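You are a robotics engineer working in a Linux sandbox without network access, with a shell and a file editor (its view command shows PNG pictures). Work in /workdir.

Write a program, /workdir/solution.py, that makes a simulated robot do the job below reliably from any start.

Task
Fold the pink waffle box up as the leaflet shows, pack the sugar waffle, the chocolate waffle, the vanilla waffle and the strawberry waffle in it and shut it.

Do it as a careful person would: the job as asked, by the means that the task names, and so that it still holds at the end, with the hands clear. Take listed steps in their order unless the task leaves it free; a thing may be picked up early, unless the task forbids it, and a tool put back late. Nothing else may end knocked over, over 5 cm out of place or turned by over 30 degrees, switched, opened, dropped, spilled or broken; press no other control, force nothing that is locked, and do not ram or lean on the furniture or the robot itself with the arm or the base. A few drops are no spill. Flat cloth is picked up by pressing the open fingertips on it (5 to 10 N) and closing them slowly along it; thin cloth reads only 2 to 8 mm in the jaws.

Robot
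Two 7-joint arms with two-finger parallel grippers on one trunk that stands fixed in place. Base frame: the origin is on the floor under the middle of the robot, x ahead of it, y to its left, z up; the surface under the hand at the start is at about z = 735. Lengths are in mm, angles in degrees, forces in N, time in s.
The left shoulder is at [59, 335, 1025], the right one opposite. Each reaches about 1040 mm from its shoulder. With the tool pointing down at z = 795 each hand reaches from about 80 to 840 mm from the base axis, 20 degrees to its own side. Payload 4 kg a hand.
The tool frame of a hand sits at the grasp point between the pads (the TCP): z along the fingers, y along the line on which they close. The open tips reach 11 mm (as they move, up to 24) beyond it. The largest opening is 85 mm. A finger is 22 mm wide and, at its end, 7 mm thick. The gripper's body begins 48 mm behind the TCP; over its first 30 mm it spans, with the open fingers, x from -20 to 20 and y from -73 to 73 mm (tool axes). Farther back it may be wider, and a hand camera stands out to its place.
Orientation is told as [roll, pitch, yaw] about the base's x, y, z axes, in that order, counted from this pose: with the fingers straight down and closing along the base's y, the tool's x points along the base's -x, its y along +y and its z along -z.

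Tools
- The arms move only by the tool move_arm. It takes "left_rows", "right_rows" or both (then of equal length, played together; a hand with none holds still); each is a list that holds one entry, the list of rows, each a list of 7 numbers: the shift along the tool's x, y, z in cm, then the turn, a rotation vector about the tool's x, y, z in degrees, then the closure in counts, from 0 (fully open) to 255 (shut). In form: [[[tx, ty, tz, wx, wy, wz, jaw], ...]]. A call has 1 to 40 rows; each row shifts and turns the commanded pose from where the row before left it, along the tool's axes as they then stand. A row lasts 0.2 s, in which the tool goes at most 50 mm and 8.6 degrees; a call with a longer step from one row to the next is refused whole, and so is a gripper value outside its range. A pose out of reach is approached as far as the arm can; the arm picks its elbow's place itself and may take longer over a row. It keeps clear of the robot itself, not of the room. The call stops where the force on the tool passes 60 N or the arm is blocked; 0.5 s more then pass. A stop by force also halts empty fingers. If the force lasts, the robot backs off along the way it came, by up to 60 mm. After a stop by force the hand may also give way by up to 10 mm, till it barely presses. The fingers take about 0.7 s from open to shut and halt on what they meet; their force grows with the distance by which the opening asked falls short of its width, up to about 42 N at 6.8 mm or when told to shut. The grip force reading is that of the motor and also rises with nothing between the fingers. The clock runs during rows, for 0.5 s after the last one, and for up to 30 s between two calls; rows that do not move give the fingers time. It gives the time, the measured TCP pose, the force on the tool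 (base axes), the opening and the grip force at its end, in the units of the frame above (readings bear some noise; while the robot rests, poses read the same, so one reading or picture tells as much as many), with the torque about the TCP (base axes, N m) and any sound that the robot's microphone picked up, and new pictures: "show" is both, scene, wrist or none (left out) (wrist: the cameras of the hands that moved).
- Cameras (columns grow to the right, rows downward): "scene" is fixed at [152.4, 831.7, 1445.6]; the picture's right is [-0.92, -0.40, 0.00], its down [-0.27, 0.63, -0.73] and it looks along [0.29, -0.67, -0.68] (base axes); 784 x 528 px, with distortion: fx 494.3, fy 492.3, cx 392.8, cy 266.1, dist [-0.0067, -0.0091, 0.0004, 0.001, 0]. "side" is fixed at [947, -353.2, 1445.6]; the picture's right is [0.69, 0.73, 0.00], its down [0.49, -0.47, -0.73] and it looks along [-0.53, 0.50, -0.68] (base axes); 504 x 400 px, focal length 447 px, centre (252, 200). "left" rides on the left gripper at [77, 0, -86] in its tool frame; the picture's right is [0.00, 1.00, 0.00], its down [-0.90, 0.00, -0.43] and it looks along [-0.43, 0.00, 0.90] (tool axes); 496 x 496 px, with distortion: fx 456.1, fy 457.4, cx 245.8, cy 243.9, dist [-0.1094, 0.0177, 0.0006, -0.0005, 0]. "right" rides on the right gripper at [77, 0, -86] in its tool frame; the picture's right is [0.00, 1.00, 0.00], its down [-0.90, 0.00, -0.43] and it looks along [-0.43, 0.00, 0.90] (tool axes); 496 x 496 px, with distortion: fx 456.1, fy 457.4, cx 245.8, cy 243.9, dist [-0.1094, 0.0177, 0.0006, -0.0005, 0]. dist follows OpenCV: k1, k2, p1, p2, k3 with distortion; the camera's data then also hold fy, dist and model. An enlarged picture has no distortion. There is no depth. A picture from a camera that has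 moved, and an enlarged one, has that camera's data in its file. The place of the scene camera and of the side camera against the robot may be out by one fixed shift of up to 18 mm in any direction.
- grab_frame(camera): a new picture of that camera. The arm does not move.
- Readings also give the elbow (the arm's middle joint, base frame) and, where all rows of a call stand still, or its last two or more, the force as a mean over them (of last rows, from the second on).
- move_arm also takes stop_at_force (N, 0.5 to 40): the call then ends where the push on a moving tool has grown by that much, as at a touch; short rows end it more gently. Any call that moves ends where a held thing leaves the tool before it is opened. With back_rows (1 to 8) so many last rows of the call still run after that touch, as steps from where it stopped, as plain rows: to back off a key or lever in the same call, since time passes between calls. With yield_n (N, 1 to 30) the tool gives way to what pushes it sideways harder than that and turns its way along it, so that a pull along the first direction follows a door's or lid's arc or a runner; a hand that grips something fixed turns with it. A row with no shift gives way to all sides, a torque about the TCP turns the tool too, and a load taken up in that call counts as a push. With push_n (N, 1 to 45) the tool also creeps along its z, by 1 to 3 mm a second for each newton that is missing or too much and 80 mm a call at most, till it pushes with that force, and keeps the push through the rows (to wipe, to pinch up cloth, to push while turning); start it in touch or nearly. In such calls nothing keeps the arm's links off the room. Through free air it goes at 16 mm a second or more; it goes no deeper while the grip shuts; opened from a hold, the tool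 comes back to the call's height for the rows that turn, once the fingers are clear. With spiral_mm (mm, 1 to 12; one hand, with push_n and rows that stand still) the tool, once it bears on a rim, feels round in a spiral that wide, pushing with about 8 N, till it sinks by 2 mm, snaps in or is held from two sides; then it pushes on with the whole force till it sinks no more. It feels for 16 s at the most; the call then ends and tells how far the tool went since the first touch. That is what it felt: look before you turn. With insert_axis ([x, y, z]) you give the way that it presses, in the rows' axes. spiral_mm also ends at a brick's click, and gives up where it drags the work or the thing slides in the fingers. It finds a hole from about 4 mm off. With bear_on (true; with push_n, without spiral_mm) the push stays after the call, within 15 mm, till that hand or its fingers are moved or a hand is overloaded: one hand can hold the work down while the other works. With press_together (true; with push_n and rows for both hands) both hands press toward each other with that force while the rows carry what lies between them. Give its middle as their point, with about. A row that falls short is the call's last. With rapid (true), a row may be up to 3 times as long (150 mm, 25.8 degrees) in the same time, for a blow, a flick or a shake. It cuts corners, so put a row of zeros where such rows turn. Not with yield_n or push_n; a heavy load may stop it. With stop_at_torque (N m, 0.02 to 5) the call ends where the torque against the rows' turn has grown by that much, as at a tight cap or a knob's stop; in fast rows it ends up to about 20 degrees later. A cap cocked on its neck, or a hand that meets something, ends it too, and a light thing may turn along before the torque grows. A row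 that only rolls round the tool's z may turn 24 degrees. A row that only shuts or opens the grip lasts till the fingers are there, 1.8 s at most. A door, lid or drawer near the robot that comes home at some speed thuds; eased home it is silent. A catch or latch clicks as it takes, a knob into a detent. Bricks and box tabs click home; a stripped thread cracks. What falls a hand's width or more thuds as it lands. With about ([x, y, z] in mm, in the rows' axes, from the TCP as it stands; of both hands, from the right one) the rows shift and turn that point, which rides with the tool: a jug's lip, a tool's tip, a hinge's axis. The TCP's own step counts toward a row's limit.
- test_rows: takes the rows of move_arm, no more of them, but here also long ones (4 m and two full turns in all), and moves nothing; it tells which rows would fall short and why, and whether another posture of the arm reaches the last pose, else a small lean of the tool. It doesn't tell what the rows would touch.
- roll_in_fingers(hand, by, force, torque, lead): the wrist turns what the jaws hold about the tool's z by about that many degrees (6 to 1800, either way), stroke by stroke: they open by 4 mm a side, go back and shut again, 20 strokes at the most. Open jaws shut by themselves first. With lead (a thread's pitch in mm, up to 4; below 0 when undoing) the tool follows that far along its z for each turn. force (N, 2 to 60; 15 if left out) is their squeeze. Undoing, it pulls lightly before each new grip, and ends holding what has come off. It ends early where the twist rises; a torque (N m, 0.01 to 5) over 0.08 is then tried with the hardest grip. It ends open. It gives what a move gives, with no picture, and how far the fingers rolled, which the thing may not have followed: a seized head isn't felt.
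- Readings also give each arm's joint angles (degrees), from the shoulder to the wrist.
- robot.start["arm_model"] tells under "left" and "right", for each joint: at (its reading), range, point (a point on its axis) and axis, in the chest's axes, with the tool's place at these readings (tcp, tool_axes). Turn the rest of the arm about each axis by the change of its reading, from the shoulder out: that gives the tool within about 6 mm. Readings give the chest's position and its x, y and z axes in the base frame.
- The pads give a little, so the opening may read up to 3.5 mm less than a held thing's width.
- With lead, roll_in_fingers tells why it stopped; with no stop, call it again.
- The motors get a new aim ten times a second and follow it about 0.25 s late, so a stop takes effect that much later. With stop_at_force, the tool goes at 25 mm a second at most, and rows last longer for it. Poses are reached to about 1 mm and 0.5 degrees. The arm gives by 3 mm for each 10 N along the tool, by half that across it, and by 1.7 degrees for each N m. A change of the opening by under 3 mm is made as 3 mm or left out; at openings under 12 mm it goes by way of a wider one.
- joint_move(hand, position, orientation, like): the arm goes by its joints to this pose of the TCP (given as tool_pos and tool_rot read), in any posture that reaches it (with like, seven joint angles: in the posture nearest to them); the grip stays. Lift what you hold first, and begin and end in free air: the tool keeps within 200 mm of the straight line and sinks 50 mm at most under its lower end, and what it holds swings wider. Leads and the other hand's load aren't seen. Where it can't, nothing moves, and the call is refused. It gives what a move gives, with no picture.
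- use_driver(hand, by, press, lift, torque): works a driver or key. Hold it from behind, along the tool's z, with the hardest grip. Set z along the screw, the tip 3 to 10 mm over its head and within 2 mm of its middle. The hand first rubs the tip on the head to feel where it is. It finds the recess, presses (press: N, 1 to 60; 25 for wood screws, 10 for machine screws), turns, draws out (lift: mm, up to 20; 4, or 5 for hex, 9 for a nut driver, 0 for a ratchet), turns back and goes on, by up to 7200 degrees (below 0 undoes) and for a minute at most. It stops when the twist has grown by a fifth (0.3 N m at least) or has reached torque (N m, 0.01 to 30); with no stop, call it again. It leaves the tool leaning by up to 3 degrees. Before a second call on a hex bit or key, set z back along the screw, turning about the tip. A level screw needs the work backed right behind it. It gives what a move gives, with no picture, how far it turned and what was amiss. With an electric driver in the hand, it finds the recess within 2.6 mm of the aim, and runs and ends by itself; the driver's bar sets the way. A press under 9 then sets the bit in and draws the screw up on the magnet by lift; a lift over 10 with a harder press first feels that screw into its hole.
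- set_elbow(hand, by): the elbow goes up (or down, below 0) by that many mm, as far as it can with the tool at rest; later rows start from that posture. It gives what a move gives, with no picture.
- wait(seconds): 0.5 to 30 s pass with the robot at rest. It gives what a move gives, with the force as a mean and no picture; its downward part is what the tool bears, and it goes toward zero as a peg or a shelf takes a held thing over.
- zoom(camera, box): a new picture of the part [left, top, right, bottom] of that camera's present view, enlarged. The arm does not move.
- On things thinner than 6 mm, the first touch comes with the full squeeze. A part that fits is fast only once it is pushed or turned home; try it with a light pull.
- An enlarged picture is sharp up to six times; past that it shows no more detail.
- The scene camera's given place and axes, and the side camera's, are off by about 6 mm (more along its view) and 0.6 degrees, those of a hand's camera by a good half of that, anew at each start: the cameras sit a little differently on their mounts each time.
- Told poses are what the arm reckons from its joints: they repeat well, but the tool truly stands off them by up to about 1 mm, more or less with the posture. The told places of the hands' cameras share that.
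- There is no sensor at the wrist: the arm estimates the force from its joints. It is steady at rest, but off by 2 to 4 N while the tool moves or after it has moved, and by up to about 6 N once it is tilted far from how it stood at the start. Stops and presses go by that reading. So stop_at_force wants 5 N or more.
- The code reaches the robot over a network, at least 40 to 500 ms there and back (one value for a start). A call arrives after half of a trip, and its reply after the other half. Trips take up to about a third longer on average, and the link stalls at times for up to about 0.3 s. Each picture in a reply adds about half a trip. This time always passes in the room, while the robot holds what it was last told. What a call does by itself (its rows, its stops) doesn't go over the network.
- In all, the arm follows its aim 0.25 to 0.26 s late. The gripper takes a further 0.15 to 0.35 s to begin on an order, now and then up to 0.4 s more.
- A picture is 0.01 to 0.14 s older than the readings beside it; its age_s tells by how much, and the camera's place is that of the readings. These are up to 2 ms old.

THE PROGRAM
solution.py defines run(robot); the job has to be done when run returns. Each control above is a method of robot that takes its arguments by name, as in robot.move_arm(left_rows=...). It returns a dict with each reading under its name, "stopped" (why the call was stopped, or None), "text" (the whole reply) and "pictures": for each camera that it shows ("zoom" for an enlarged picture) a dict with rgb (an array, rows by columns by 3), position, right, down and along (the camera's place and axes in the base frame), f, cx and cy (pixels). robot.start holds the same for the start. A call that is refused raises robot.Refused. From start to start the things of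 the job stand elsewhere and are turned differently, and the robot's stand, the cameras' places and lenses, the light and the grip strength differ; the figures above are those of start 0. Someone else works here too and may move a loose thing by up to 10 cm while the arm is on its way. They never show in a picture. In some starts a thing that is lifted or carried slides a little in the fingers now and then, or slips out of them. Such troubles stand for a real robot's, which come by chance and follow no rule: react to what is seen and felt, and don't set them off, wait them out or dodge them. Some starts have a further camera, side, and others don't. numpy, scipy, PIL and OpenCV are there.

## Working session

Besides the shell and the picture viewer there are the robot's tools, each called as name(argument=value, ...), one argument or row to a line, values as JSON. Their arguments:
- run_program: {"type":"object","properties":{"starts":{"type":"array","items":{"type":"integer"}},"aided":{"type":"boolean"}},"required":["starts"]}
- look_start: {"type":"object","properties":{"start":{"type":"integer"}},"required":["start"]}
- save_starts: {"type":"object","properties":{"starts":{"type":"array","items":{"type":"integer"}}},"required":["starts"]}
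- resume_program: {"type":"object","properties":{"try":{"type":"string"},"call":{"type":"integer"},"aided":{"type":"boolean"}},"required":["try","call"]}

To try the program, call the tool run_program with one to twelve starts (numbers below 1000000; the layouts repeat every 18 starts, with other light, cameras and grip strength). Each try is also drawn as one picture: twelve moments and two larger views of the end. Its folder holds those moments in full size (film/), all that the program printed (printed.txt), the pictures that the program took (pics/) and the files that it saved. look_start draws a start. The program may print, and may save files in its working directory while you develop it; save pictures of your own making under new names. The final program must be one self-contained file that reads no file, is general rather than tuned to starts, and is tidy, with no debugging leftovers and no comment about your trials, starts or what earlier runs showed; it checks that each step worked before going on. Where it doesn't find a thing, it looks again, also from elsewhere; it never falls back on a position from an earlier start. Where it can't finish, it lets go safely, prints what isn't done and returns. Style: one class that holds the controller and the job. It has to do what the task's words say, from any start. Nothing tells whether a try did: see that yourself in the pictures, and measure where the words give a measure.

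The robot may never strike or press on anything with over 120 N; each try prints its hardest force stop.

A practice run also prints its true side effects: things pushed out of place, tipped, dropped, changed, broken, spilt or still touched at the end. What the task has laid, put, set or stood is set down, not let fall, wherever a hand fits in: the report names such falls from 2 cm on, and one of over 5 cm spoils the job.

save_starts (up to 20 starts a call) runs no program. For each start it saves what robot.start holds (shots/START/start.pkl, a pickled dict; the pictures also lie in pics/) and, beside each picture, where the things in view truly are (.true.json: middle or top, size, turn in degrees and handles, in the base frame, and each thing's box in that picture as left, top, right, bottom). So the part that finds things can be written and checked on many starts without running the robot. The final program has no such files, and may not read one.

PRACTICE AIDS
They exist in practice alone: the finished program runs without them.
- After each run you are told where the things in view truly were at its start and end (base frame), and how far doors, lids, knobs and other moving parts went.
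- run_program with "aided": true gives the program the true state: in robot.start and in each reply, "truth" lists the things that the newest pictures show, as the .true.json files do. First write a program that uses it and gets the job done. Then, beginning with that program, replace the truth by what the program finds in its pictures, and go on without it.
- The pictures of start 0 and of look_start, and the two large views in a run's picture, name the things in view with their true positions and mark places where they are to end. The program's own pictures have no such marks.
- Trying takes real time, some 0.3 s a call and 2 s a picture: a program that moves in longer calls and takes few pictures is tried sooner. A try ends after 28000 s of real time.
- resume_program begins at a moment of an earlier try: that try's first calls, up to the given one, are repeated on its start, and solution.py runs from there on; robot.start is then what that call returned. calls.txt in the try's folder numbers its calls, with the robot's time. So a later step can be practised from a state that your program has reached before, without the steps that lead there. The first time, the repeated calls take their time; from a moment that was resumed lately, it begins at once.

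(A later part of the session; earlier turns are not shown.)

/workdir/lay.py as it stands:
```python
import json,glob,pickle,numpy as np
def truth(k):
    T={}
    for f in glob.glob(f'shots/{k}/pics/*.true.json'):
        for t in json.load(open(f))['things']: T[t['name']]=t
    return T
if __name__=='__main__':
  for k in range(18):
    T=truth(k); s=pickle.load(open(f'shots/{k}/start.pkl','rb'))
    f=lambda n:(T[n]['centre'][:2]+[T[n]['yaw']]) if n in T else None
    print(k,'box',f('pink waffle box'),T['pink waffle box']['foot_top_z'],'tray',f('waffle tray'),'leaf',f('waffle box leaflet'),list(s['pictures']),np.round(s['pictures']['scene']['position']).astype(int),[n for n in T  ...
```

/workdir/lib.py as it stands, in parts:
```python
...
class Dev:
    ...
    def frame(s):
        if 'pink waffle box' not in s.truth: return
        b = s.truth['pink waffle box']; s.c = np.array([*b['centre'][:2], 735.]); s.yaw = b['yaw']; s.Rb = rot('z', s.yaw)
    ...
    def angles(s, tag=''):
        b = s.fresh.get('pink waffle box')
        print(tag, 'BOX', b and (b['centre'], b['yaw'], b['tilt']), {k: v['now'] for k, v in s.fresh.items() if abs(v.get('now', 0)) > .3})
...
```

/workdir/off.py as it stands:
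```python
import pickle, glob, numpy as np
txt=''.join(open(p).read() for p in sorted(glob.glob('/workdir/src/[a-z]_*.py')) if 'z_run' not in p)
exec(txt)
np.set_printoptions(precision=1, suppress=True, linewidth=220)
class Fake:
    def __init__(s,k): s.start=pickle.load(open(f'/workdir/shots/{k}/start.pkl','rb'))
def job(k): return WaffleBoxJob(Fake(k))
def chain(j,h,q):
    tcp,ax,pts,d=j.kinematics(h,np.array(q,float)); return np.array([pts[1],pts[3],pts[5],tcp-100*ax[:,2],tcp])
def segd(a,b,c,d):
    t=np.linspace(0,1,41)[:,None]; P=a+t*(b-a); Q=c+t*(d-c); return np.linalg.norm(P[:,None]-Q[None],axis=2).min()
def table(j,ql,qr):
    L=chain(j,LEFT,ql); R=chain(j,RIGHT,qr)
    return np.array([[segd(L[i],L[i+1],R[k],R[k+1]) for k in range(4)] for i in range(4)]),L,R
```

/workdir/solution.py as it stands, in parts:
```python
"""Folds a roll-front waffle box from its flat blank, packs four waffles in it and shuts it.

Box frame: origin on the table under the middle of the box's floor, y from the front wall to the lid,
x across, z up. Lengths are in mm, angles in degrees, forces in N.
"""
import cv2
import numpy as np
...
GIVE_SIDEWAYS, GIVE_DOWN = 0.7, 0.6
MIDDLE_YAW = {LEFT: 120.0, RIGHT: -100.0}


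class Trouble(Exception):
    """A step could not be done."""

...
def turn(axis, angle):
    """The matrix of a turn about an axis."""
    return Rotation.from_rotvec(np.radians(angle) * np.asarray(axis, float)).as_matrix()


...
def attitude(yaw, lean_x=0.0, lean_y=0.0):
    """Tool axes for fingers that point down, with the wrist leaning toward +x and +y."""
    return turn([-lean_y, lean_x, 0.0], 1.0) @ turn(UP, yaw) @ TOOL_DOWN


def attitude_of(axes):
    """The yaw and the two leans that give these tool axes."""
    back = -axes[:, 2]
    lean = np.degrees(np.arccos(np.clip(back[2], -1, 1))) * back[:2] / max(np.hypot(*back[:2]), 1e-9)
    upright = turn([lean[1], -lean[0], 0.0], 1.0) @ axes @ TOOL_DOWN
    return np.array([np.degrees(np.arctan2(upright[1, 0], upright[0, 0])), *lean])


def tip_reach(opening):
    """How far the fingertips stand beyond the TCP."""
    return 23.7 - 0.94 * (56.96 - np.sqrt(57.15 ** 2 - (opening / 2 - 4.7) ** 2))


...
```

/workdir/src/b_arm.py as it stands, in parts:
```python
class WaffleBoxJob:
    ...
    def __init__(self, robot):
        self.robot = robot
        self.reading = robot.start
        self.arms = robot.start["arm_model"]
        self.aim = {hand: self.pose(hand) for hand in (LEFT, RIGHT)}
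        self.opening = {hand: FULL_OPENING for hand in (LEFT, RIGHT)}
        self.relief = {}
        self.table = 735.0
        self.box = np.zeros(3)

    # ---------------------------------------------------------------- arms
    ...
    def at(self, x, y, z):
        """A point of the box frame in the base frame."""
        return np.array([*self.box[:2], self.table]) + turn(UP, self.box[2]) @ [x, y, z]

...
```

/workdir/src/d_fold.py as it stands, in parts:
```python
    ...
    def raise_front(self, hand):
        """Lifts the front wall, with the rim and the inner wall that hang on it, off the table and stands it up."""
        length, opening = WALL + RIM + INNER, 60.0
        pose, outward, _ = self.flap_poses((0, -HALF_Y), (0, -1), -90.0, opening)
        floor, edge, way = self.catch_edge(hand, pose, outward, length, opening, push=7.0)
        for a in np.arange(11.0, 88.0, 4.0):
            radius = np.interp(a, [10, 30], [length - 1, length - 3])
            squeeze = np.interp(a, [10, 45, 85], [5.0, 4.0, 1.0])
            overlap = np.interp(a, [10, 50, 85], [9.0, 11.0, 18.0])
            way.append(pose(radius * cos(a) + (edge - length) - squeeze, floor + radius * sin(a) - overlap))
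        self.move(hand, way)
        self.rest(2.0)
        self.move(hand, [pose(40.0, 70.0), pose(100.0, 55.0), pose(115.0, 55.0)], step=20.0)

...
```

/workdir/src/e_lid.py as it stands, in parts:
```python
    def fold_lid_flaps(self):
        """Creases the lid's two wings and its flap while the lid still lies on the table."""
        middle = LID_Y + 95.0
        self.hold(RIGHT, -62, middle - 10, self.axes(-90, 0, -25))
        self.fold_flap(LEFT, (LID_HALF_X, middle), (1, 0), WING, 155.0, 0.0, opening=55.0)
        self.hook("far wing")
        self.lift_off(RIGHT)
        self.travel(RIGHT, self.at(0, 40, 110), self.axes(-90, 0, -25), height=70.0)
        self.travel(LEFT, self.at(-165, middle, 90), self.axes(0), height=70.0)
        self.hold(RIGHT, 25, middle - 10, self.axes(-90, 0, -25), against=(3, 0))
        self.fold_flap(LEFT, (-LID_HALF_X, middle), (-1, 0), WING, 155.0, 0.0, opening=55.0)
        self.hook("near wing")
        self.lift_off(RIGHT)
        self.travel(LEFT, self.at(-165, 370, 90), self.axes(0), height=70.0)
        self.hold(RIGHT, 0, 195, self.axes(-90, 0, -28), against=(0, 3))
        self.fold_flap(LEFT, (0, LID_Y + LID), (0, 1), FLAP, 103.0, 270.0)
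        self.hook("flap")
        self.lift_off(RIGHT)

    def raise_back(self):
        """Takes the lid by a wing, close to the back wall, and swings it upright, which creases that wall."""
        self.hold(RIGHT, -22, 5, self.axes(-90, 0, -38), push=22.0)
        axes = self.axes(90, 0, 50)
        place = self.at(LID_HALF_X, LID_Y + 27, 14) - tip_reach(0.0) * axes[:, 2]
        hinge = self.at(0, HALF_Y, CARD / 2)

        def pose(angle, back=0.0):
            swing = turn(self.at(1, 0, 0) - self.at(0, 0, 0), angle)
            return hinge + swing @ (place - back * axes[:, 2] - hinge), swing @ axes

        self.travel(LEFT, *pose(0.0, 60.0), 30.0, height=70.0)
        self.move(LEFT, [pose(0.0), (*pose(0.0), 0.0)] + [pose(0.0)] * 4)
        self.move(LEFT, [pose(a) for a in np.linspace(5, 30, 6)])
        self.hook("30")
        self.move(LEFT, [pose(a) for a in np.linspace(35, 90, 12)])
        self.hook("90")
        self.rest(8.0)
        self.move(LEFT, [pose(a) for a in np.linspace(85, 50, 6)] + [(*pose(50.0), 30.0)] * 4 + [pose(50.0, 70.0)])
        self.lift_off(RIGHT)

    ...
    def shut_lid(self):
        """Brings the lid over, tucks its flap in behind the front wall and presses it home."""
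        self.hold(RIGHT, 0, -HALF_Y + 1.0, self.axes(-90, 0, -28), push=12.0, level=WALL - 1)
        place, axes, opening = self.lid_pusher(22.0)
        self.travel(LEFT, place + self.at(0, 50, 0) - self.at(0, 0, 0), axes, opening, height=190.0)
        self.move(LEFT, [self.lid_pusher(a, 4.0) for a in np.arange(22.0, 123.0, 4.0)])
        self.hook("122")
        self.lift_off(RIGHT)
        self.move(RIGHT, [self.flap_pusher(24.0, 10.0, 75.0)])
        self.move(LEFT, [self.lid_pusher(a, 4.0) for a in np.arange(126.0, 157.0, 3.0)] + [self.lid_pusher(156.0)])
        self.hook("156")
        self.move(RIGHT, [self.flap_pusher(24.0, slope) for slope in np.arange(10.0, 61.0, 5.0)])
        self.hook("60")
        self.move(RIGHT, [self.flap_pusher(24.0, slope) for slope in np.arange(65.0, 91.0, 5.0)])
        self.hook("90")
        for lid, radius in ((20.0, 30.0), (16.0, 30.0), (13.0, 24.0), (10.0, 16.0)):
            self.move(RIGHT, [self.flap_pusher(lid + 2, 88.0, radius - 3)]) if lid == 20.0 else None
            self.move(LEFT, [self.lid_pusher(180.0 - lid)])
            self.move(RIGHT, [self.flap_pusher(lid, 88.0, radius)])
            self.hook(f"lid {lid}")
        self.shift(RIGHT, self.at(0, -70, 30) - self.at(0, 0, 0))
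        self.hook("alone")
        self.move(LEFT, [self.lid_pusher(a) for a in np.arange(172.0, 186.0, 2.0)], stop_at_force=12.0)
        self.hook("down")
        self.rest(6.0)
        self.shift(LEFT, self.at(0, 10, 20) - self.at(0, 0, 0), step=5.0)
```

```bash
cd /workdir; mkdir -p old; cp -r src old/src029; cp exp.py old/exp029.py
cat > src/a_head.py <<'E'
"""Folds a roll-front waffle box from its flat blank, packs four waffles in it and shuts it.

Box frame: origin on the table under the middle of the box's floor, y from the front wall to the lid,
x across and away from the robot, z up. A pose on the table is (x, y, yaw).
Lengths are in mm, angles in degrees, forces in N.
"""
import cv2
import numpy as np
from scipy.optimize import least_squares
from scipy.spatial.transform import Rotation

LEFT, RIGHT = "left", "right"
ACROSS, UP = np.array([1.0, 0.0, 0.0]), np.array([0.0, 0.0, 1.0])
TOOL_DOWN = np.diag([-1.0, 1.0, -1.0])
TABLE = 735.0

# The arms and their grippers.
FULL_OPENING = 85.0
PAD_HALF_WIDTH, PAD_THICKNESS = 11.0, 6.5
GIVE_SIDEWAYS, GIVE_DOWN = 0.7, 0.6
WRIST_TO_TCP, SHORTEST_REACH, LONGEST_REACH = 309.5, 252.0, 715.0
MIDDLE_YAW = {LEFT: 120.0, RIGHT: -100.0}

# The blank, measured between the middles of its creases.
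CARD = 2.0
HALF_X, HALF_Y = 106.3, 85.5
WALL, RIM, INNER = 48.5, 5.7, 45.5
EAR_Y = 82.7
LID, LID_HALF_X, WING, FLAP = 161.5, 102.0, 38.5, 40.0
LID_Y = HALF_Y + WALL


def strip(root, end, length):
    """The outline of a panel with these half widths at its crease and at its end."""
    return np.array([(-root, 0.0), (root, 0.0), (end, length), (-end, length)])


EAR_OUTLINE = np.array([(1.2, 0.0), (45.2, 0.0), (45.2, 38.3), (34.7, 57.3), (1.2, 57.3)])
WING_OUTLINE = np.array([(7.0, 0.0), (155.0, 0.0), (138.0, 39.0), (52.0, 39.0), (35.0, 30.0), (21.0, 19.0), (12.0, 9.0)])

# Each panel: the one it hangs on, its crease's place and heading there, and its outline (x along the crease).
PANELS = {
    "floor": (None, (0.0, 0.0), 0.0, strip(HALF_X, HALF_X, 2 * HALF_Y) - (0.0, HALF_Y)),
    "far wall": ("floor", (HALF_X, 0.0), -90.0, strip(EAR_Y, EAR_Y, 48.0)),
    "near wall": ("floor", (-HALF_X, 0.0), 90.0, strip(EAR_Y, EAR_Y, 48.0)),
    "far front ear": ("far wall", (EAR_Y, 0.0), -90.0, EAR_OUTLINE * (-1, 1)),
    "far back ear": ("far wall", (-EAR_Y, 0.0), 90.0, EAR_OUTLINE),
    "near front ear": ("near wall", (-EAR_Y, 0.0), 90.0, EAR_OUTLINE),
    "near back ear": ("near wall", (EAR_Y, 0.0), -90.0, EAR_OUTLINE * (-1, 1)),
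    "front wall": ("floor", (0.0, -HALF_Y), 180.0, strip(105.5, 105.5, WALL)),
    "rim": ("front wall", (0.0, WALL), 0.0, strip(101.0, 101.0, RIM)),
    "inner wall": ("rim", (0.0, RIM), 0.0, strip(101.0, 99.0, INNER)),
    "back wall": ("floor", (0.0, HALF_Y), 0.0, strip(105.5, 105.5, WALL)),
    "lid": ("back wall", (0.0, WALL), 0.0, strip(LID_HALF_X, LID_HALF_X, LID)),
    "far wing": ("lid", (LID_HALF_X, 0.0), -90.0, WING_OUTLINE * (-1, 1)),
    "near wing": ("lid", (-LID_HALF_X, 0.0), 90.0, WING_OUTLINE),
    "flap": ("lid", (0.0, LID), 0.0, strip(95.0, 84.0, FLAP)),
}

# The other things: half sizes, and the leaflet's face from the middle of its foot.
TRAY = np.array([85.0, 125.0, 12.0])
WAFFLE = np.array([42.0, 27.5, 20.0])
LEAFLET_HALF_WIDTH, LEAFLET_HEIGHT, LEAFLET_SLOPE = 210.0, 265.0, 0.506


def sin(angle):
    return np.sin(np.radians(angle))


def cos(angle):
    return np.cos(np.radians(angle))


def turn(axis, angle):
    """The matrix of a turn about an axis."""
    return cv2.Rodrigues(np.radians(angle) * np.asarray(axis, float))[0]


def wrap(angle, period=360.0):
    return (angle + period / 2) % period - period / 2


def attitude(yaw, lean_x=0.0, lean_y=0.0):
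    """Tool axes for fingers that point down, with the wrist leaning toward +x and +y."""
    return turn([-lean_y, lean_x, 0.0], 1.0) @ turn(UP, yaw) @ TOOL_DOWN


def attitude_of(axes):
    """The yaw and the two leans that give these tool axes."""
    back = -axes[:, 2]
    lean = np.degrees(np.arccos(np.clip(back[2], -1, 1))) * back[:2] / max(np.hypot(*back[:2]), 1e-9)
    upright = turn([lean[1], -lean[0], 0.0], 1.0) @ axes @ TOOL_DOWN
    return np.array([np.degrees(np.arctan2(upright[1, 0], upright[0, 0])), *lean])


def tip_reach(opening):
    """How far the fingertips stand beyond the TCP."""
    return 23.7 - 0.94 * (56.96 - np.sqrt(57.15 ** 2 - (opening / 2 - 4.7) ** 2))


def placed(poses, points):
    """Points of a thing in the base frame, for one pose of it or for an array of poses."""
    x, y, yaw = np.moveaxis(np.asarray(poses, float)[..., None], -2, 0)
    u, v, w = np.asarray(points, float).T
    return np.stack([x + u * cos(yaw) - v * sin(yaw), y + u * sin(yaw) + v * cos(yaw), TABLE + w + 0 * x], -1)


def within(pose, points):
    """Points of the base frame in the frame of a thing."""
    return (points - [pose[0], pose[1], TABLE]) @ turn(UP, pose[2])


def grid(*axes):
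    """All combinations of these values, one to a row."""
    return np.stack(np.meshgrid(*axes, indexing="ij"), -1).reshape(-1, len(axes))


def steps(reach, step):
    return np.arange(-(reach // step), reach // step + 1) * step


def panel_frames(angles):
    """The axes and the origin of each panel in the box frame, with the creases at these angles."""
    frames = {None: (np.eye(3), CARD / 2 * UP)}
    for name, (parent, crease, heading, _) in PANELS.items():
        axes, origin = frames[parent]
        frames[name] = axes @ turn(UP, heading) @ turn(ACROSS, angles[name]), origin + axes[:, :2] @ crease
    return np.array([frames[name][0] for name in PANELS]), np.array([frames[name][1] for name in PANELS])


def folded(angles, panels, points):
    """Points, each given in the frame of its panel, in the box frame."""
    axes, origins = panel_frames(angles)
    return np.einsum("nij,nj->ni", axes[panels], points) + origins[panels]


def edge_points(spacing):
    """Points along the panels' outlines: their panels, places and directions."""
    rows = []
    for panel, (*_, outline) in enumerate(PANELS.values()):
        for start, end in zip(outline, np.roll(outline, -1, 0)):
            length = np.linalg.norm(end - start)
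            rows += [(panel, *(start + (end - start) * (i + 0.5) / (length // spacing)), 0.0, *(end - start) / length, 0.0)
                     for i in range(int(length // spacing))]
    rows = np.array(rows)
    return rows[:, 0].astype(int), rows[:, 1:4], rows[:, 4:]


# ---------------------------------------------------------------- pictures

def make_view(camera, picture):
    """A picture without its distortion, with its pixels sorted by colour."""
    lens = np.array([[picture["f"], 0, picture["cx"]], [0, picture.get("fy", picture["f"]), picture["cy"]], [0, 0, 1]], float)
    rgb = cv2.undistort(np.ascontiguousarray(picture["rgb"]), lens, np.array(picture.get("dist", np.zeros(5)), float))
    red, green, blue = np.moveaxis(cv2.GaussianBlur(rgb.astype(np.float32), (0, 0), 0.8) + 4.0, -1, 0)
    redness, yellowness = np.log(red / green), np.log(green / blue)
    return {"camera": camera, "lens": lens, "rgb": rgb, "redness": redness, "yellowness": yellowness, "light": green,
            "position": np.array(picture["position"], float),
            "axes": np.array([picture["right"], picture["down"], picture["along"]], float),
            "pink": (redness > 0.24) & (yellowness < 0.3) & (red > 40),
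            "wood": (redness > 0.18) & (yellowness > 0.36) & (red > 40),
            "blue": (redness < -0.03) & (yellowness < 0.05) & (green > 15) & (green < 90),
            "white": (np.abs(redness) < 0.17) & (yellowness < 0.3) & (green > 95)}


def in_camera(view, mount, points):
    """Points in a camera's axes, given its mount's error: a shift and a rotation vector."""
    return ((points - view["position"]) @ view["axes"].T - mount[:3]) @ turn(mount[3:], 1.0)


def to_pixels(view, points):
    """Where points, given in a camera's axes, show in its picture."""
    depth = np.where(points[..., 2:] > 10.0, points[..., 2:], 1e-3)
    return points[..., :2] / depth * view["lens"].diagonal()[:2] + view["lens"][:2, 2]


def sample(image, pixels):
    """The picture's values at these pixels, interpolated; zero outside it."""
    flat = np.clip(pixels.reshape(-1, 2), -9, 9999).astype(np.float32)
    flat = np.vstack([flat, np.zeros((1000 - len(flat) % 1000, 2), np.float32)]).reshape(-1, 1000, 2)
    values = cv2.remap(image.astype(np.float32), flat, None, cv2.INTER_LINEAR)
    return values.ravel()[:pixels.size // 2].reshape(pixels.shape[:-1])


def silhouette(view, polygons):
    """The pixels that polygons, given in a camera's axes, cover."""
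    mask = np.zeros(view["pink"].shape, np.uint8)
    for polygon in polygons:
        corners = []
        for start, end in zip(polygon, np.roll(polygon, -1, 0)):
            if start[2] > 15.0:
                corners.append(start)
            if (start[2] > 15.0) != (end[2] > 15.0):
                corners.append(start + (end - start) * (15.0 - start[2]) / (end[2] - start[2]))
        if corners:
            cv2.fillPoly(mask, [np.round(to_pixels(view, np.array(corners)) * 8).astype(np.int32)], 1, shift=3)
    return mask


E
cat > src/c_see.py <<'E'

    # ---------------------------------------------------------------- finding things

    def seen(self, view, points):
        """Points of the base frame in the axes of a view's camera."""
        return in_camera(view, self.mounts[view["camera"]], points)

    def agreement(self, views, colour, poses, inside, outside=None):
        """For each pose of a thing: how well its points show in its colour, and those around it as table."""
        score = np.zeros(len(poses))
        for view in views:
            own, wood = view[colour].astype(np.float32), view["wood"].astype(np.float32)
            for points, image in ((inside, own - 2 * wood), (outside, 0.5 * wood - own)):
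                for first in range(0, len(poses) * (points is not None), 5000):
                    pixels = to_pixels(view, self.seen(view, placed(poses[first:first + 5000], points)))
                    score[first:first + 5000] += sample(image, pixels).mean(1)
        return score

    def search(self, views, colour, around, reach, swing, inside, outside=None, step=12.0):
        """The pose of a thing that agrees best with the views, and how well it does."""
        best = np.asarray(around, float)
        for _ in range(3):
            poses = best + grid(steps(reach, step), steps(reach, step), steps(swing, step / 3))
            score = self.agreement(views, colour, poses, inside, outside)
            best = poses[np.argmax(score - 1e-5 * np.linalg.norm(poses - best, axis=1))]
            reach, swing, step = 1.5 * step, step / 2, step / 3
        return best, score.max()

    def patch(self, views, colour, size, height=0.0):
        """The middle of the square of this size, on the table in reach, that shows most of a colour."""
        xs, ys = np.arange(150.0, 900.0, 10.0), np.arange(-600.0, 800.0, 10.0)
        points = grid(xs, ys, [TABLE + height])
        votes = sum(sample(view[colour] - 1.0 * view["wood"], to_pixels(view, self.seen(view, points))) for view in views)
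        votes = cv2.blur(np.maximum(votes, -0.2).reshape(len(xs), len(ys)), (int(size / 10),) * 2)
        return np.array([*points[np.argmax(votes), :2], 0.0])

    def box_points(self):
        """Points all over the box as it is folded now, in the box frame."""
        panels, points, _ = edge_points(24.0)
        middles = np.array([[*outline.mean(0), 0.0] for *_, outline in PANELS.values()])
        return folded(self.angles, panels, points + 0.05 * (middles[panels] - points))

    def outline_matches(self, view, reach):
        """Pairs the box's outline, as it should show, with the nearest edges between pink and table.

        Gives the points' panels, their places in them, the outline's normals and the edges' pixels.
        """
        panels, points, directions = edge_points(5.0)

        def shown(which, local):
            return self.seen(view, placed(self.box, folded(self.angles, which, local)))

        mask = silhouette(view, [shown(np.full(len(outline), panel), np.c_[outline, np.full(len(outline), face)])
                                 for panel, (*_, outline) in enumerate(PANELS.values()) for face in (-CARD / 2, CARD / 2)])
        middle = shown(panels, points)
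        pixels = to_pixels(view, middle)
        normals = (to_pixels(view, shown(panels, points + directions)) - pixels)[:, ::-1] * (1, -1)
        normals /= np.linalg.norm(normals, axis=1, keepdims=True) + 1e-9
        normals *= np.sign(sample(mask, pixels - 4 * normals) - sample(mask, pixels + 4 * normals))[:, None]
        face = np.sign(np.sum((to_pixels(view, shown(panels, points + UP)) - pixels) * normals, 1))
        points = points + face[:, None] * CARD / 2 * UP
        pixels = to_pixels(view, shown(panels, points))
        keep = (middle[:, 2] > 40) & (sample(mask, pixels + 2 * normals) < 0.2) & (sample(mask, pixels - 4 * normals) > 0.8)
        keep &= sample(mask, pixels + 7 * normals) < 0.2

        scale = view["lens"][0, 0] / np.maximum(middle[:, 2], 40.0)
        offsets = steps(min(45.0, np.max(scale[keep], initial=1.0) * reach + 2.0), 1.0)
        line = pixels[:, None] + offsets[:, None] * normals[:, None]
        level = sample(view["yellowness"], line) - 0.33
        inward = (2.5 + 1.5 * scale)[:, None, None] * normals[:, None]
        edge = (level < 0) & (np.roll(level, -1, 1) >= 0) & (np.abs(offsets) < scale[:, None] * reach + 1.0)
        edge &= (sample(view["pink"], line - inward) > 0.9) & (sample(view["wood"], line + 3 * normals[:, None]) > 0.9)
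        edge[:, -1] = False
        rows = np.flatnonzero(keep & edge.any(1))
        nearest = np.argmin(np.where(edge, np.abs(offsets + 0.5), np.inf), 1)[rows]
        offset = offsets[nearest] + level[rows, nearest] / (level[rows, nearest] - level[rows, nearest + 1])
        return panels[rows], points[rows], normals[rows], pixels[rows] + offset[:, None] * normals[rows]

    def fit_box(self, views, creases=(), cameras=(), reaches=(12.0, 6.0, 3.0)):
        """Fits the box's pose, the angles of some creases and the mounts of some cameras to its outline.

        Gives the length of outline that agrees.
        """
        def state():
            return np.r_[self.box, [self.angles[name] for name in creases], *[self.mounts[name] for name in cameras]]

        def adopt(values):
            self.box = values[:3].copy()
            self.angles.update(zip(creases, values[3:]))
            self.mounts.update(zip(cameras, values[3 + len(creases):].reshape(-1, 6).copy()))

        def misses(values):
            adopt(values)
            result = []
            for view, (panels, points, normals, pixels) in zip(views, matches):
                shown = self.seen(view, placed(self.box, folded(self.angles, panels, points)))
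                scale = view["lens"][0, 0] / shown[:, 2]
                result.append(np.sum((to_pixels(view, shown) - pixels) * normals, 1) / np.hypot(0.8, 0.7 * scale))
            return np.concatenate(result)

        expected = np.r_[state()[:3 + len(creases)], np.zeros(6 * len(cameras))]
        doubt = np.r_[3.0, 3.0, 1.0, [4.0] * len(creases), *[MOUNT_DOUBT[name in (LEFT, RIGHT)] for name in cameras]]
        for reach in reaches:
            matches = [self.outline_matches(view, reach) for view in views]
            softness = max(1.0, reach / 4)
            fit = least_squares(lambda values: np.r_[soften(misses(values), softness), (values - expected) / doubt],
                                state(), method="lm", diff_step=1e-5, x_scale=doubt, ftol=1e-4)
            agreeing = np.abs(misses(fit.x)) < 1.5
        return 5.0 * agreeing.sum()

    def find_tray(self, views, around=None):
        """The tray's pose, or None."""
        def ring(inset, height):
            half = TRAY[:2] - inset
            along = np.linspace(-0.9, 0.9, 10)
            return np.c_[np.vstack([grid(along, [-1, 1]), grid([-1, 1], along)]) * half, np.full(40, height)]

        around = self.patch(views, "blue", 200.0) if around is None else around
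        pose, score = self.search(views, "blue", around, 110.0, 90.0, np.vstack([ring(4, 10), ring(12, 5)]), ring(-10, 0))
        return pose if score > 0.6 else None

    def find_leaflet(self, views):
        """The pose of the middle of the leaflet's foot, x pointing to its back, or None."""
        across = np.linspace(-1, 1, 13) * (LEAFLET_HALF_WIDTH - 4)
        face = grid(across, [3.0, 8.0, 50.0, 110.0])
        inside = np.c_[LEAFLET_SLOPE * face[:, 1], face]
        middle = self.patch([view for view in views if view["camera"] in (LEFT, RIGHT)], "white", 200.0) - (100.0, 0.0, 0.0)
        pose, score = self.search(views, "white", middle, 200.0, 45.0, inside, grid([-5.0, -20.0], across, [0.0]), step=18.0)
        return pose if score > 0.6 else None
E
cat >> src/a_head.py <<'E'
def soften(misses, scale):
    """Residuals whose squares grow slowly beyond this scale, so that false matches count little."""
    return np.sign(misses) * scale * np.sqrt(np.log1p((misses / scale) ** 2))


E
python3 - <<'E'
import re
s=open('/workdir/src/a_head.py').read()
s=s.replace('''MIDDLE_YAW = {LEFT: 120.0, RIGHT: -100.0}
''','''MIDDLE_YAW = {LEFT: 120.0, RIGHT: -100.0}

# How far the mount of a fixed camera and that of a hand's camera may be off: shifts, then turns.
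MOUNT_DOUBT = (np.array([6.0, 6.0, 8.0, 0.3, 0.3, 0.3]), np.array([1.5, 1.5, 2.0, 0.15, 0.15, 0.15]))
''')
open('/workdir/src/a_head.py','w').write(s)
s=open('/workdir/src/b_arm.py').read()
s=s.replace('''        self.table = 735.0
''','''        self.mounts = {camera: np.zeros(6) for camera in robot.start["pictures"]}
        self.angles = dict.fromkeys(PANELS, 0.0)
''').replace('self.table','TABLE').replace('Trouble','RuntimeError')
open('/workdir/src/b_arm.py','w').write(s)
E
cat > t1.py <<'E'
from off import *
from lay import truth
import time,sys
for k in range(18):
    j=job(k); T=truth(k); t0=time.time()
    V=[make_view(n,p) for n,p in j.robot.start['pictures'].items()]
    j.box,sc=j.search(V,'pink',j.patch(V,'pink',300.),130.,180.,j.box_points(),step=18.); b0=j.box.copy()
    t1=time.time()
    L=j.fit_box(V,cameras=list(j.mounts),reaches=(25,12,6,3)); t2=time.time()
    tr=j.find_tray(V); lf=j.find_leaflet(V); t3=time.time()
    f=lambda n:np.array(T[n]['centre'][:2]+[T[n]['yaw']])
    et=el=None
    if 'waffle tray' in T and tr is not None: et=tr-f('waffle tray'); et[2]=wrap(et[2],180)
    if 'waffle box leaflet' in T and lf is not None:
        p=f('waffle box leaflet'); p[2]+=90; p[:2]-=96.5*np.array([cos(p[2]),sin(p[2])]); el=lf-p
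    print(k,f'{sc:.1f}',b0-f('pink waffle box'),j.box-f('pink waffle box'),L,'tray',tr,et,'leaf',lf,el,f'{t1-t0:.1f} {t2-t1:.1f} {t3-t2:.1f}')
E
python3 t1.py
```

```text
0 2.0 [-14.  16.   0.] [-1.2  3.  -0.2] 3410.0 tray [ 472.  -157.3   50.7] [0.  6.7 0.7] leaf [694.  96.   4.] None 1.4 1.5 0.9
1 2.0 [ 8.   7.  -0.7] [4.  0.9 0.2] 3315.0 tray [ 405.3 -214.7   42.7] [ 2.3  4.3 -0.3] leaf [646. 120.  -2.] [ 4.4 -1.4  0. ] 1.2 1.2 0.8
2 2.1 [ 12.  -28.   -0.3] [ 1.9 -9.2  0.4] 2865.0 tray [ 485.3 -174.7   66.7] [ 2.3 -0.7  0.7] leaf [688. 178.   0.] [ 1.5 -4.   0. ] 1.1 1.2 0.9
3 2.2 [11.   1.  -1.7] [ 3.2 -2.1 -0.2] 3250.0 tray [397.3 -50.   82.7] [2.3 4.  0.7] leaf [696.  296.   -0.7] [ 0.5 -0.7  0.3] 1.5 1.2 1.0
4 2.5 [ 3.  -7.  -0.3] [ 3.4 -6.6 -0.1] 3585.0 tray [ 414.  -288.   -73.8] None leaf [638.  134.   -2.7] None 1.2 1.6 0.9
5 2.0 [-9.   7.   0.3] [-0.7  1.2 -0.5] 3165.0 tray [ 369.3 -178.   -36. ] [-2.7  4.   0. ] leaf [640.  100.    2.7] [-2.6  3.1 -0.3] 1.2 1.3 0.9
6 2.5 [ 4. 10. -1.] [-1.6 -2.2 -0.2] 3325.0 tray [ 533.3 -135.3   19.6] [-0.7  2.7 -0.4] leaf [728. 250.  -4.] None 1.1 1.5 1.0
7 2.2 [-5. -3.  1.] [ 0.6 -1.5 -0.2] 3140.0 tray [ 453.3 -187.3   72.4] [-0.7  1.7  0.4] leaf [700.  168.   12.7] [-1.  -7.3 -0.3] 1.2 1.5 1.0
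8 2.3 [ 3.   0.  -0.7] [ 5.1 -1.6 -0.4] 3340.0 tray [ 480.7 -148.7   43.6] [-0.3  4.3 -1.4] leaf [694.  90.  -6.] None 1.2 1.4 0.9
9 2.3 [-1.   0.  -0.3] [-2.2 -1.6 -0.2] 3265.0 tray [ 419.3 -132.    63.1] [0.3 3.  0.1] leaf [636.  298.   -4.7] [-3.9  0.6  0.3] 1.3 1.2 0.9
10 2.3 [10.   1.   0.7] [ 2.6 -2.5  0.1] 3105.0 tray [ 472.7 -120.    13.8] [ 6.7  2.  -0.2] leaf [686. 198.  -2.] None 1.3 1.4 0.9
11 1.8 [-9. -9.  0.] [-0.2 -5.5  0.2] 2650.0 tray [ 354.7 -290.   -16.9] None leaf [632.  -22.   -3.3] [-2.6 -5.1 -0.3] 1.2 1.4 0.9
12 2.1 [-10.  10.   0.] [-3.9 -0.  -0.3] 3170.0 tray None None leaf [696. 222.   6.] [ -2.2 -23.2  -1. ] 1.2 1.5 0.9
13 2.1 [-12.   10.   -0.7] [-2.   2.4  0. ] 3245.0 tray [ 457.3 -122.    21.3] [-3.7  6.  -0.7] leaf [684.  102.    4.7] [-5.7 29.7  0.7] 1.2 1.2 1.0
14 2.3 [-2.   2.  -0.7] [-1.   0.3  0.1] 3160.0 tray [ 420.  -166.7  -22.2] [-2.   5.3 -0.2] leaf [686.  128.   10.7] None 1.2 1.3 0.9
15 2.4 [ 12. -20.   1.] [ 5.7 -5.5  0.2] 3435.0 tray [ 395.3 -298.7   22.7] [ 5.3  0.3 -0.3] leaf [710.   70.  -17.3] None 1.3 1.9 0.9
16 2.2 [-6.  10.  -0.7] [0.9 1.3 0.1] 3205.0 tray [ 480.7 -160.   -79.6] [ 2.7  5.  -0.6] leaf [736.  132.   -1.3] None 1.2 1.7 0.9
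17 2.2 [-9. 19. -1.] [-0.6  1.2 -0.4] 2745.0 tray [ 387.3 -200.7   56.4] [ 0.3  9.3 -0.6] leaf [642.  148.   11.3] [  1.7 -17.6   0.3] 1.2 1.5 0.9
```

```bash
cd /workdir; cat > t2.py <<'E'
from off import *
from lay import truth
rows=[]
for k in (1,3,9,16,6,14):
    j=job(k); T=truth(k); v=make_view('right',j.robot.start['pictures']['right']); row=[]
    for n in ('sugar','chocolate','vanilla','strawberry'):
        t=T[n+' waffle']; P=placed(t['centre'][:2]+[t['yaw']],grid(steps(60,.4),steps(45,.4),[24.]))
        px=to_pixels(v,j.seen(v,P)); sh=(len(steps(60,.4)),-1)
        row.append(np.dstack([sample(v['rgb'][...,c],px).reshape(sh) for c in (2,1,0)]))
    rows.append(np.hstack(row))
cv2.imwrite('view/a.png',np.vstack([np.hstack(rows[i:i+2]) for i in (0,2,4)]))
E
python3 t2.py
```

```text
[ WARN:0@0.972] global loadsave.cpp:1063 imwrite_ Unsupported depth image for selected encoder is fallbacked to CV_8U.
```

View /workdir/view/a.png

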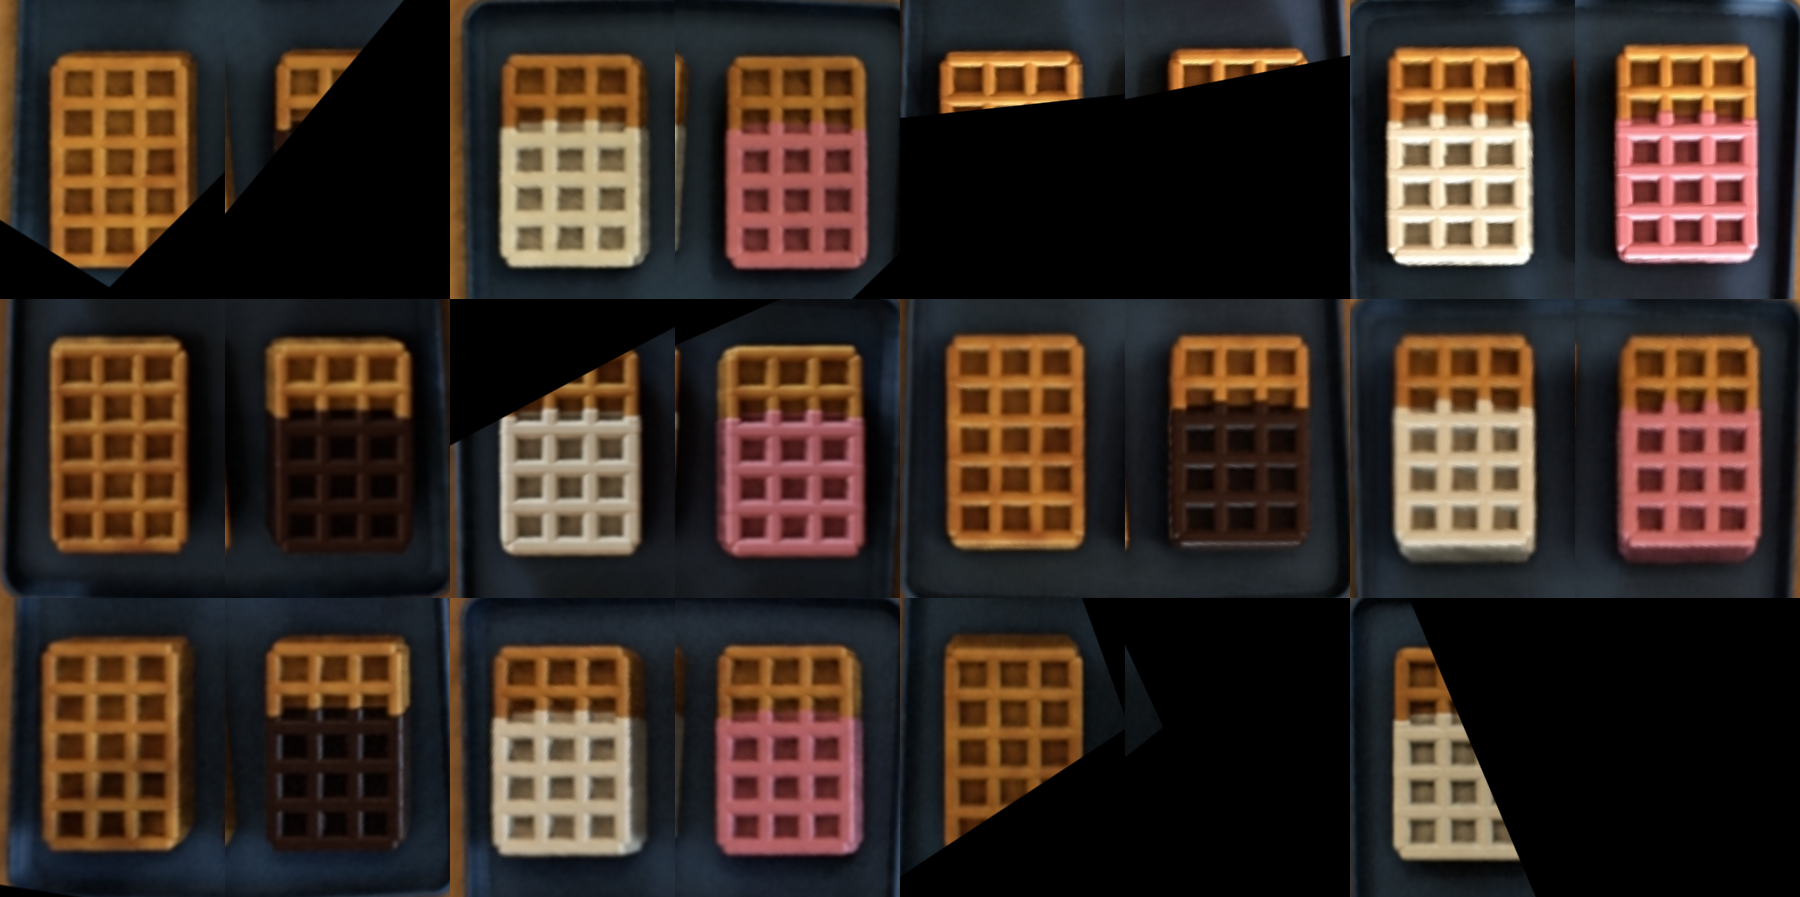

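```bash
cd /workdir; python3 - <<'E'
s=open('src/a_head.py').read()
s=s.replace('''LEAFLET_HALF_WIDTH, LEAFLET_HEIGHT, LEAFLET_SLOPE = 210.0, 265.0, 0.506
''','''POCKET_PITCH = np.array([15.6, 16.3])
LEAFLET_HALF_WIDTH, LEAFLET_SLOPE = 210.0, 0.506

# Where each waffle goes in the box, with the fingertips' height: by the front wall the knuckles have to clear the rim.
BEDS = {"sugar": (46.0, 40.0, 12.0), "chocolate": (-46.0, 40.0, 12.0),
        "vanilla": (46.0, -27.0, 16.5), "strawberry": (-46.0, -27.0, 16.5)}

# The outermost places of the hands in each step: hand, fingertips in the box frame, yaw, lean toward +y, opening.
STATIONS = {
    "far wall": [(RIGHT, -70, 0, 2, -90, -20, 85), (LEFT, 176, 0, 0, 0, 0, 70), (LEFT, 110, 0, 14, 90, 0, 45)],
    "near wall": [(RIGHT, 30, 0, 2, -90, -20, 85), (LEFT, -176, 0, 0, 0, 0, 70)],
    "back ears": [(RIGHT, 0, -35, 2, -90, -20, 85), (LEFT, 141, 123, 17, 90, 0, 22), (LEFT, -141, 123, 17, 90, 0, 22)],
    "front ears": [(RIGHT, 141, -123, 17, -90, -12, 22), (RIGHT, -141, -123, 17, -90, 0, 22)],
    "front wall": [(RIGHT, 0, -206, 0, -90, 0, 60), (RIGHT, 0, -60, 9, 0, 0, 40), (LEFT, 110, 0, 14, 90, 0, 45)],
    "far wing": [(RIGHT, -62, 219, 2, -90, -25, 85), (LEFT, 162, 229, 0, 0, 0, 55), (LEFT, 110, 0, 14, 90, 0, 45)],
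    "near wing": [(RIGHT, 25, 219, 2, -90, -25, 85), (LEFT, -162, 229, 0, 0, 0, 55)],
    "flap": [(RIGHT, 0, 195, 2, -90, -28, 85), (LEFT, 0, 356, 0, 270, 0, 70)],
    "back wall": [(LEFT, 102, 208, 52, 90, 50, 30), (LEFT, 102, 73, 77, 90, -40, 0)],
    "packing": [(RIGHT, 46, 40, 12, 0, 0, 58), (RIGHT, -46, -27, 16, 0, 0, 58)],
    "lid": [(LEFT, 0, 348, 45, 180, 33, 76), (LEFT, 0, 55, 26, 180, 33, 76)],
}
# The steps that are best done at one place, with the pose of the box that suits the arms best.
STAGES = [(("far wall", "near wall", "back ears", "front ears", "front wall"), (480.0, 220.0, 0.0)),
          (("far wing", "near wing", "flap", "back wall", "packing", "lid"), (480.0, 50.0, 0.0))]
''')
s=s.replace('''def placed(poses''','''def hand_corners(opening):
    """The outermost points of a hand and its camera, in the tool frame."""
    tip, knuckle = tip_reach(opening), opening / 2 + 33.0
    half = np.array([(11, opening / 2 + PAD_THICKNESS, tip), (-11, opening / 2 + PAD_THICKNESS, tip),
                     (20, knuckle, tip - 37), (-20, knuckle, tip - 37), (20, max(knuckle, 62), -45), (-20, max(knuckle, 62), -45),
                     (-55, 20, -104), (99, 17, -85), (78, 47, -140)])
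    return np.vstack([half, half * (1, -1, 1)])


def placed(poses''')
open('src/a_head.py','w').write(s)

s=open('src/c_see.py').read()
s=s[:s.index('    def find_tray')]+'''    def take(self, *cameras):
        """New views from these cameras, or from all."""
        return [make_view(name, self.robot.grab_frame(camera=name)["pictures"][name]) for name in cameras or self.mounts]

    def track(self, views, colour, pose, inside, outside=None):
        """A thing's pose, which is changed only where another one agrees clearly better with the views."""
        best, score = self.search(views, colour, pose, 120.0, 30.0, inside, outside, step=15.0)
        return best if score > self.agreement(views, colour, pose[None], inside, outside)[0] + 0.25 else pose

    def on_table_colour(self, view):
        """The share of the box's points that a view shows as table, of those that it shows as table or box."""
        pixels = to_pixels(view, self.seen(view, placed(self.box, self.box_points())))
        wood, pink = sample(view["wood"], pixels).sum(), sample(view["pink"], pixels).sum()
        return wood / (wood + pink + 30.0)

    def scan_crease(self, views, crease):
        """Sets a crease to the angle with which the box covers most pink and least table."""
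        expected, scores = self.angles[crease], {}
        for angle in np.r_[expected, np.arange(0.0, 125.0, 8.0)]:
            self.angles[crease] = angle
            scores[angle] = -2.0 * abs(angle - expected)
            for view in views:
                mask = self.box_mask(view).astype(bool)
                area = (np.linalg.norm(view["position"] - self.at(0, 0, 0)) / view["lens"][0, 0]) ** 2
                scores[angle] += min(area, 1.5) * (int(view["pink"][mask].sum()) - int(view["wood"][mask].sum()))
        self.angles[crease] = max(scores, key=scores.get)

    def locate_box(self, views, creases=()):
        """Updates the box's pose and the angles of these creases; tells whether the views bear them out."""
        for crease in creases:
            self.scan_crease(views, crease)
        before = self.box
        self.box = self.track(views, "pink", self.box, self.box_points())
        if self.box is not before:
            self.fit_box(views, reaches=(25.0, 12.0))
            for crease in creases:
                self.scan_crease(views, crease)
        return self.fit_box(views, creases) > 400.0 and max(map(self.on_table_colour, views)) < 0.2

    def locate_neighbours(self, views):
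        """Finds the tray and the leaflet, or follows them if they have been moved."""
        ring = np.vstack([grid(np.linspace(-0.9, 0.9, 10), [-1, 1], [1]), grid([-1, 1], np.linspace(-0.9, 0.9, 10), [1])])
        tray = np.vstack([ring * (TRAY - (4, 4, 2)), ring * (TRAY - (12, 12, 7))]), ring * (TRAY + (10, 10, -12))
        across = np.linspace(-1, 1, 13) * (LEAFLET_HALF_WIDTH - 4)
        face = grid(across, [3.0, 8.0, 50.0, 110.0])
        leaflet = np.c_[LEAFLET_SLOPE * face[:, 1], face], grid([-5.0, -20.0], across, [0.0])
        if self.tray is None:
            pose, score = self.search(views, "blue", self.patch(views, "blue", 200.0), 110.0, 90.0, *tray)
            self.tray = pose if score > 0.6 else None
        else:
            self.tray = self.track(views, "blue", self.tray, *tray)
        if self.leaflet is None:
            middle = self.patch([view for view in views if view["camera"] in (LEFT, RIGHT)], "white", 200.0)
            pose, score = self.search(views, "white", middle - (100.0, 0.0, 0.0), 200.0, 45.0, *leaflet, step=18.0)
            self.leaflet = pose if score > 0.6 else None
        else:
            self.leaflet = self.track(views, "white", self.leaflet, *leaflet)

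    def find_waffles(self, view, middle, top=24.0, reach=220.0):
        """The waffles around a point whose tops lie about this high over the table: pose and flavour, clearest first.

        They are known by their five by three dark pockets, and told apart by the colour of the ridges.
        """
        offsets = steps(reach, 1.0)
        pixels = to_pixels(view, self.seen(view, placed((*middle[:2], 0.0), grid(offsets, offsets, [top]))))
        red = sample(view["rgb"][..., 0], pixels).reshape(len(offsets), -1)
        light = cv2.GaussianBlur(np.log(red + 8.0), (0, 0), 1.0)
        depth = np.minimum(cv2.morphologyEx(light, cv2.MORPH_BLACKHAT, cv2.getStructuringElement(cv2.MORPH_ELLIPSE, (15, 15))), 0.3)
        depth = cv2.GaussianBlur(depth / 0.3, (0, 0), 1.5)
        pockets = grid(steps(2, 1.0), steps(1, 1.0), [0.0]) * (*POCKET_PITCH, 0.0)
        ridges = np.vstack([grid(np.arange(-2.5, 3), steps(1, 1.0), [0.0]), grid(steps(2, 1.0), np.arange(-1.5, 2), [0.0])])
        ridges *= (*POCKET_PITCH, 0.0)

        def score(poses):
            values = [sample(depth, placed(poses, points)[..., 1::-1] + reach).mean(1) for points in (pockets, ridges)]
            return values[0] - 1.5 * values[1]

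        spots = np.argwhere((depth == cv2.dilate(depth, np.ones((7, 7)))) & (depth > 0.3)) - reach
        poses = np.array([(*spot, yaw) for spot in spots for yaw in np.arange(0.0, 180.0, 5.0)]).reshape(-1, 3)
        waffles = []
        for pose in poses[np.argsort(-score(poses))[:60]]:
            for step in (1.0, 0.3):
                near = pose + step * grid(*[steps(3, 1.0)] * 3)
                pose = near[np.argmax(score(near))]
            waffles.append((score(pose[None])[0], pose + (*middle[:2], 0.0)))
        found = []
        for value, pose in sorted(waffles, key=lambda waffle: -waffle[0]):
            if value > 0.5 and all(np.linalg.norm(pose[:2] - other[:2]) > 45.0 for other, _ in found):
                found.append((pose, self.flavour(view, placed(pose, ridges + top * UP))))
        return found

    def flavour(self, view, ridges):
        pixels = to_pixels(view, self.seen(view, ridges))
        light, redness, yellowness = (sample(view[name], pixels) for name in ("light", "redness", "yellowness"))
        if np.median(light) < 0.55 * np.percentile(light, 85):
            return "chocolate"
        return "sugar" if np.median(yellowness) > 0.55 else "vanilla" if np.median(redness) < 0.3 else "strawberry"
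'''
s=s.replace('''        mask = silhouette(view, [shown(np.full(len(outline), panel), np.c_[outline, np.full(len(outline), face)])
                                 for panel, (*_, outline) in enumerate(PANELS.values()) for face in (-CARD / 2, CARD / 2)])
''','''        mask = self.box_mask(view)
''')
s=s.replace('''    def outline_matches(''','''    def box_mask(self, view):
        """The pixels of a view that the box should cover."""
        faces = [np.c_[outline, np.full(len(outline), side * CARD / 2)] @ axes.T + origin
                 for axes, origin, (*_, outline) in zip(*panel_frames(self.angles), PANELS.values()) for side in (-1, 1)]
        return silhouette(view, [self.seen(view, placed(self.box, face)) for face in faces])

    def outline_matches(''')
open('src/c_see.py','w').write(s)
s=open('src/b_arm.py').read()
s=s.replace('''        self.box = np.zeros(3)
''','''        self.box, self.tray, self.leaflet = np.zeros(3), None, None
''')
open('src/b_arm.py','w').write(s)
E
cat > t3.py <<'E'
from off import *
from lay import truth
import time,sys
for k in range(18):
    j=job(k); T=truth(k); t0=time.time()
    V=[make_view(n,p) for n,p in j.robot.start['pictures'].items()]
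    j.locate_neighbours(V)
    if j.tray is None: print(k,'no tray'); continue
    v=[v for v in V if v['camera']=='right'][0]; t0=time.time()
    out=[]
    for pose,fl in j.find_waffles(v,j.tray):
        t=T.get(fl+' waffle')
        e=None if not t else np.r_[pose[:2]-t['centre'][:2],wrap(pose[2]-t['yaw'],180)]
        out.append(f'{fl[:4]} {e if e is not None else pose}')
    print(k,*out,f'{time.time()-t0:.1f}')
E
python3 t3.py
```

```text
0 vani [0.4 1.7 0.3] stra [1.4 2.3 0.3] suga [1.1 1.7 0. ] choc [1.4 1.6 0.3] 0.2
1 vani [-5.   0.3  0.3] stra [-6.   0.   0.1] suga [-5.7  1.3  0. ] 0.1
2 no tray
3 vani [-2.   1.7  0. ] stra [-1.4 -0.   0.3] 0.1
4 0.0
5 suga [-2.3  5.7 -0.7] vani [-1.   6.4  0.3] choc [-1.7  5.3 -0.3] 0.1
6 vani [0.  0.3 0. ] stra [0.3 0.3 0. ] suga [ 0.6 -0.3  0.3] choc [ 0.4 -0.7  1. ] 0.1
7 vani [ 0.7 -3.3  0.7] stra [ 1.3 -2.3  0.7] 0.1
8 suga [-1.3 -4.7  0.7] choc [-1.7 -5.   1. ] 0.1
9 stra [0.9 2.  0.3] suga [0.  2.3 0.3] choc [0.3 1.7 0.3] vani [ 1.   2.6 -0.6] 0.1
10 vani [ 4.3  2.3 -0.3] stra [ 5.   2.3 -0.3] suga [5.3 1.  0. ] 0.1
11 0.1
12 no tray
13 suga [-2.  -1.  -0.1] choc [-3.3 -2.  -0.3] 0.1
14 0.1
15 no tray
16 vani [ 3.3 -0.3  1. ] stra [ 3.  -1.   0.3] suga [ 3.3 -0.6  0.3] choc [ 2.6 -2.   0.3] 0.1
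17 no tray
```

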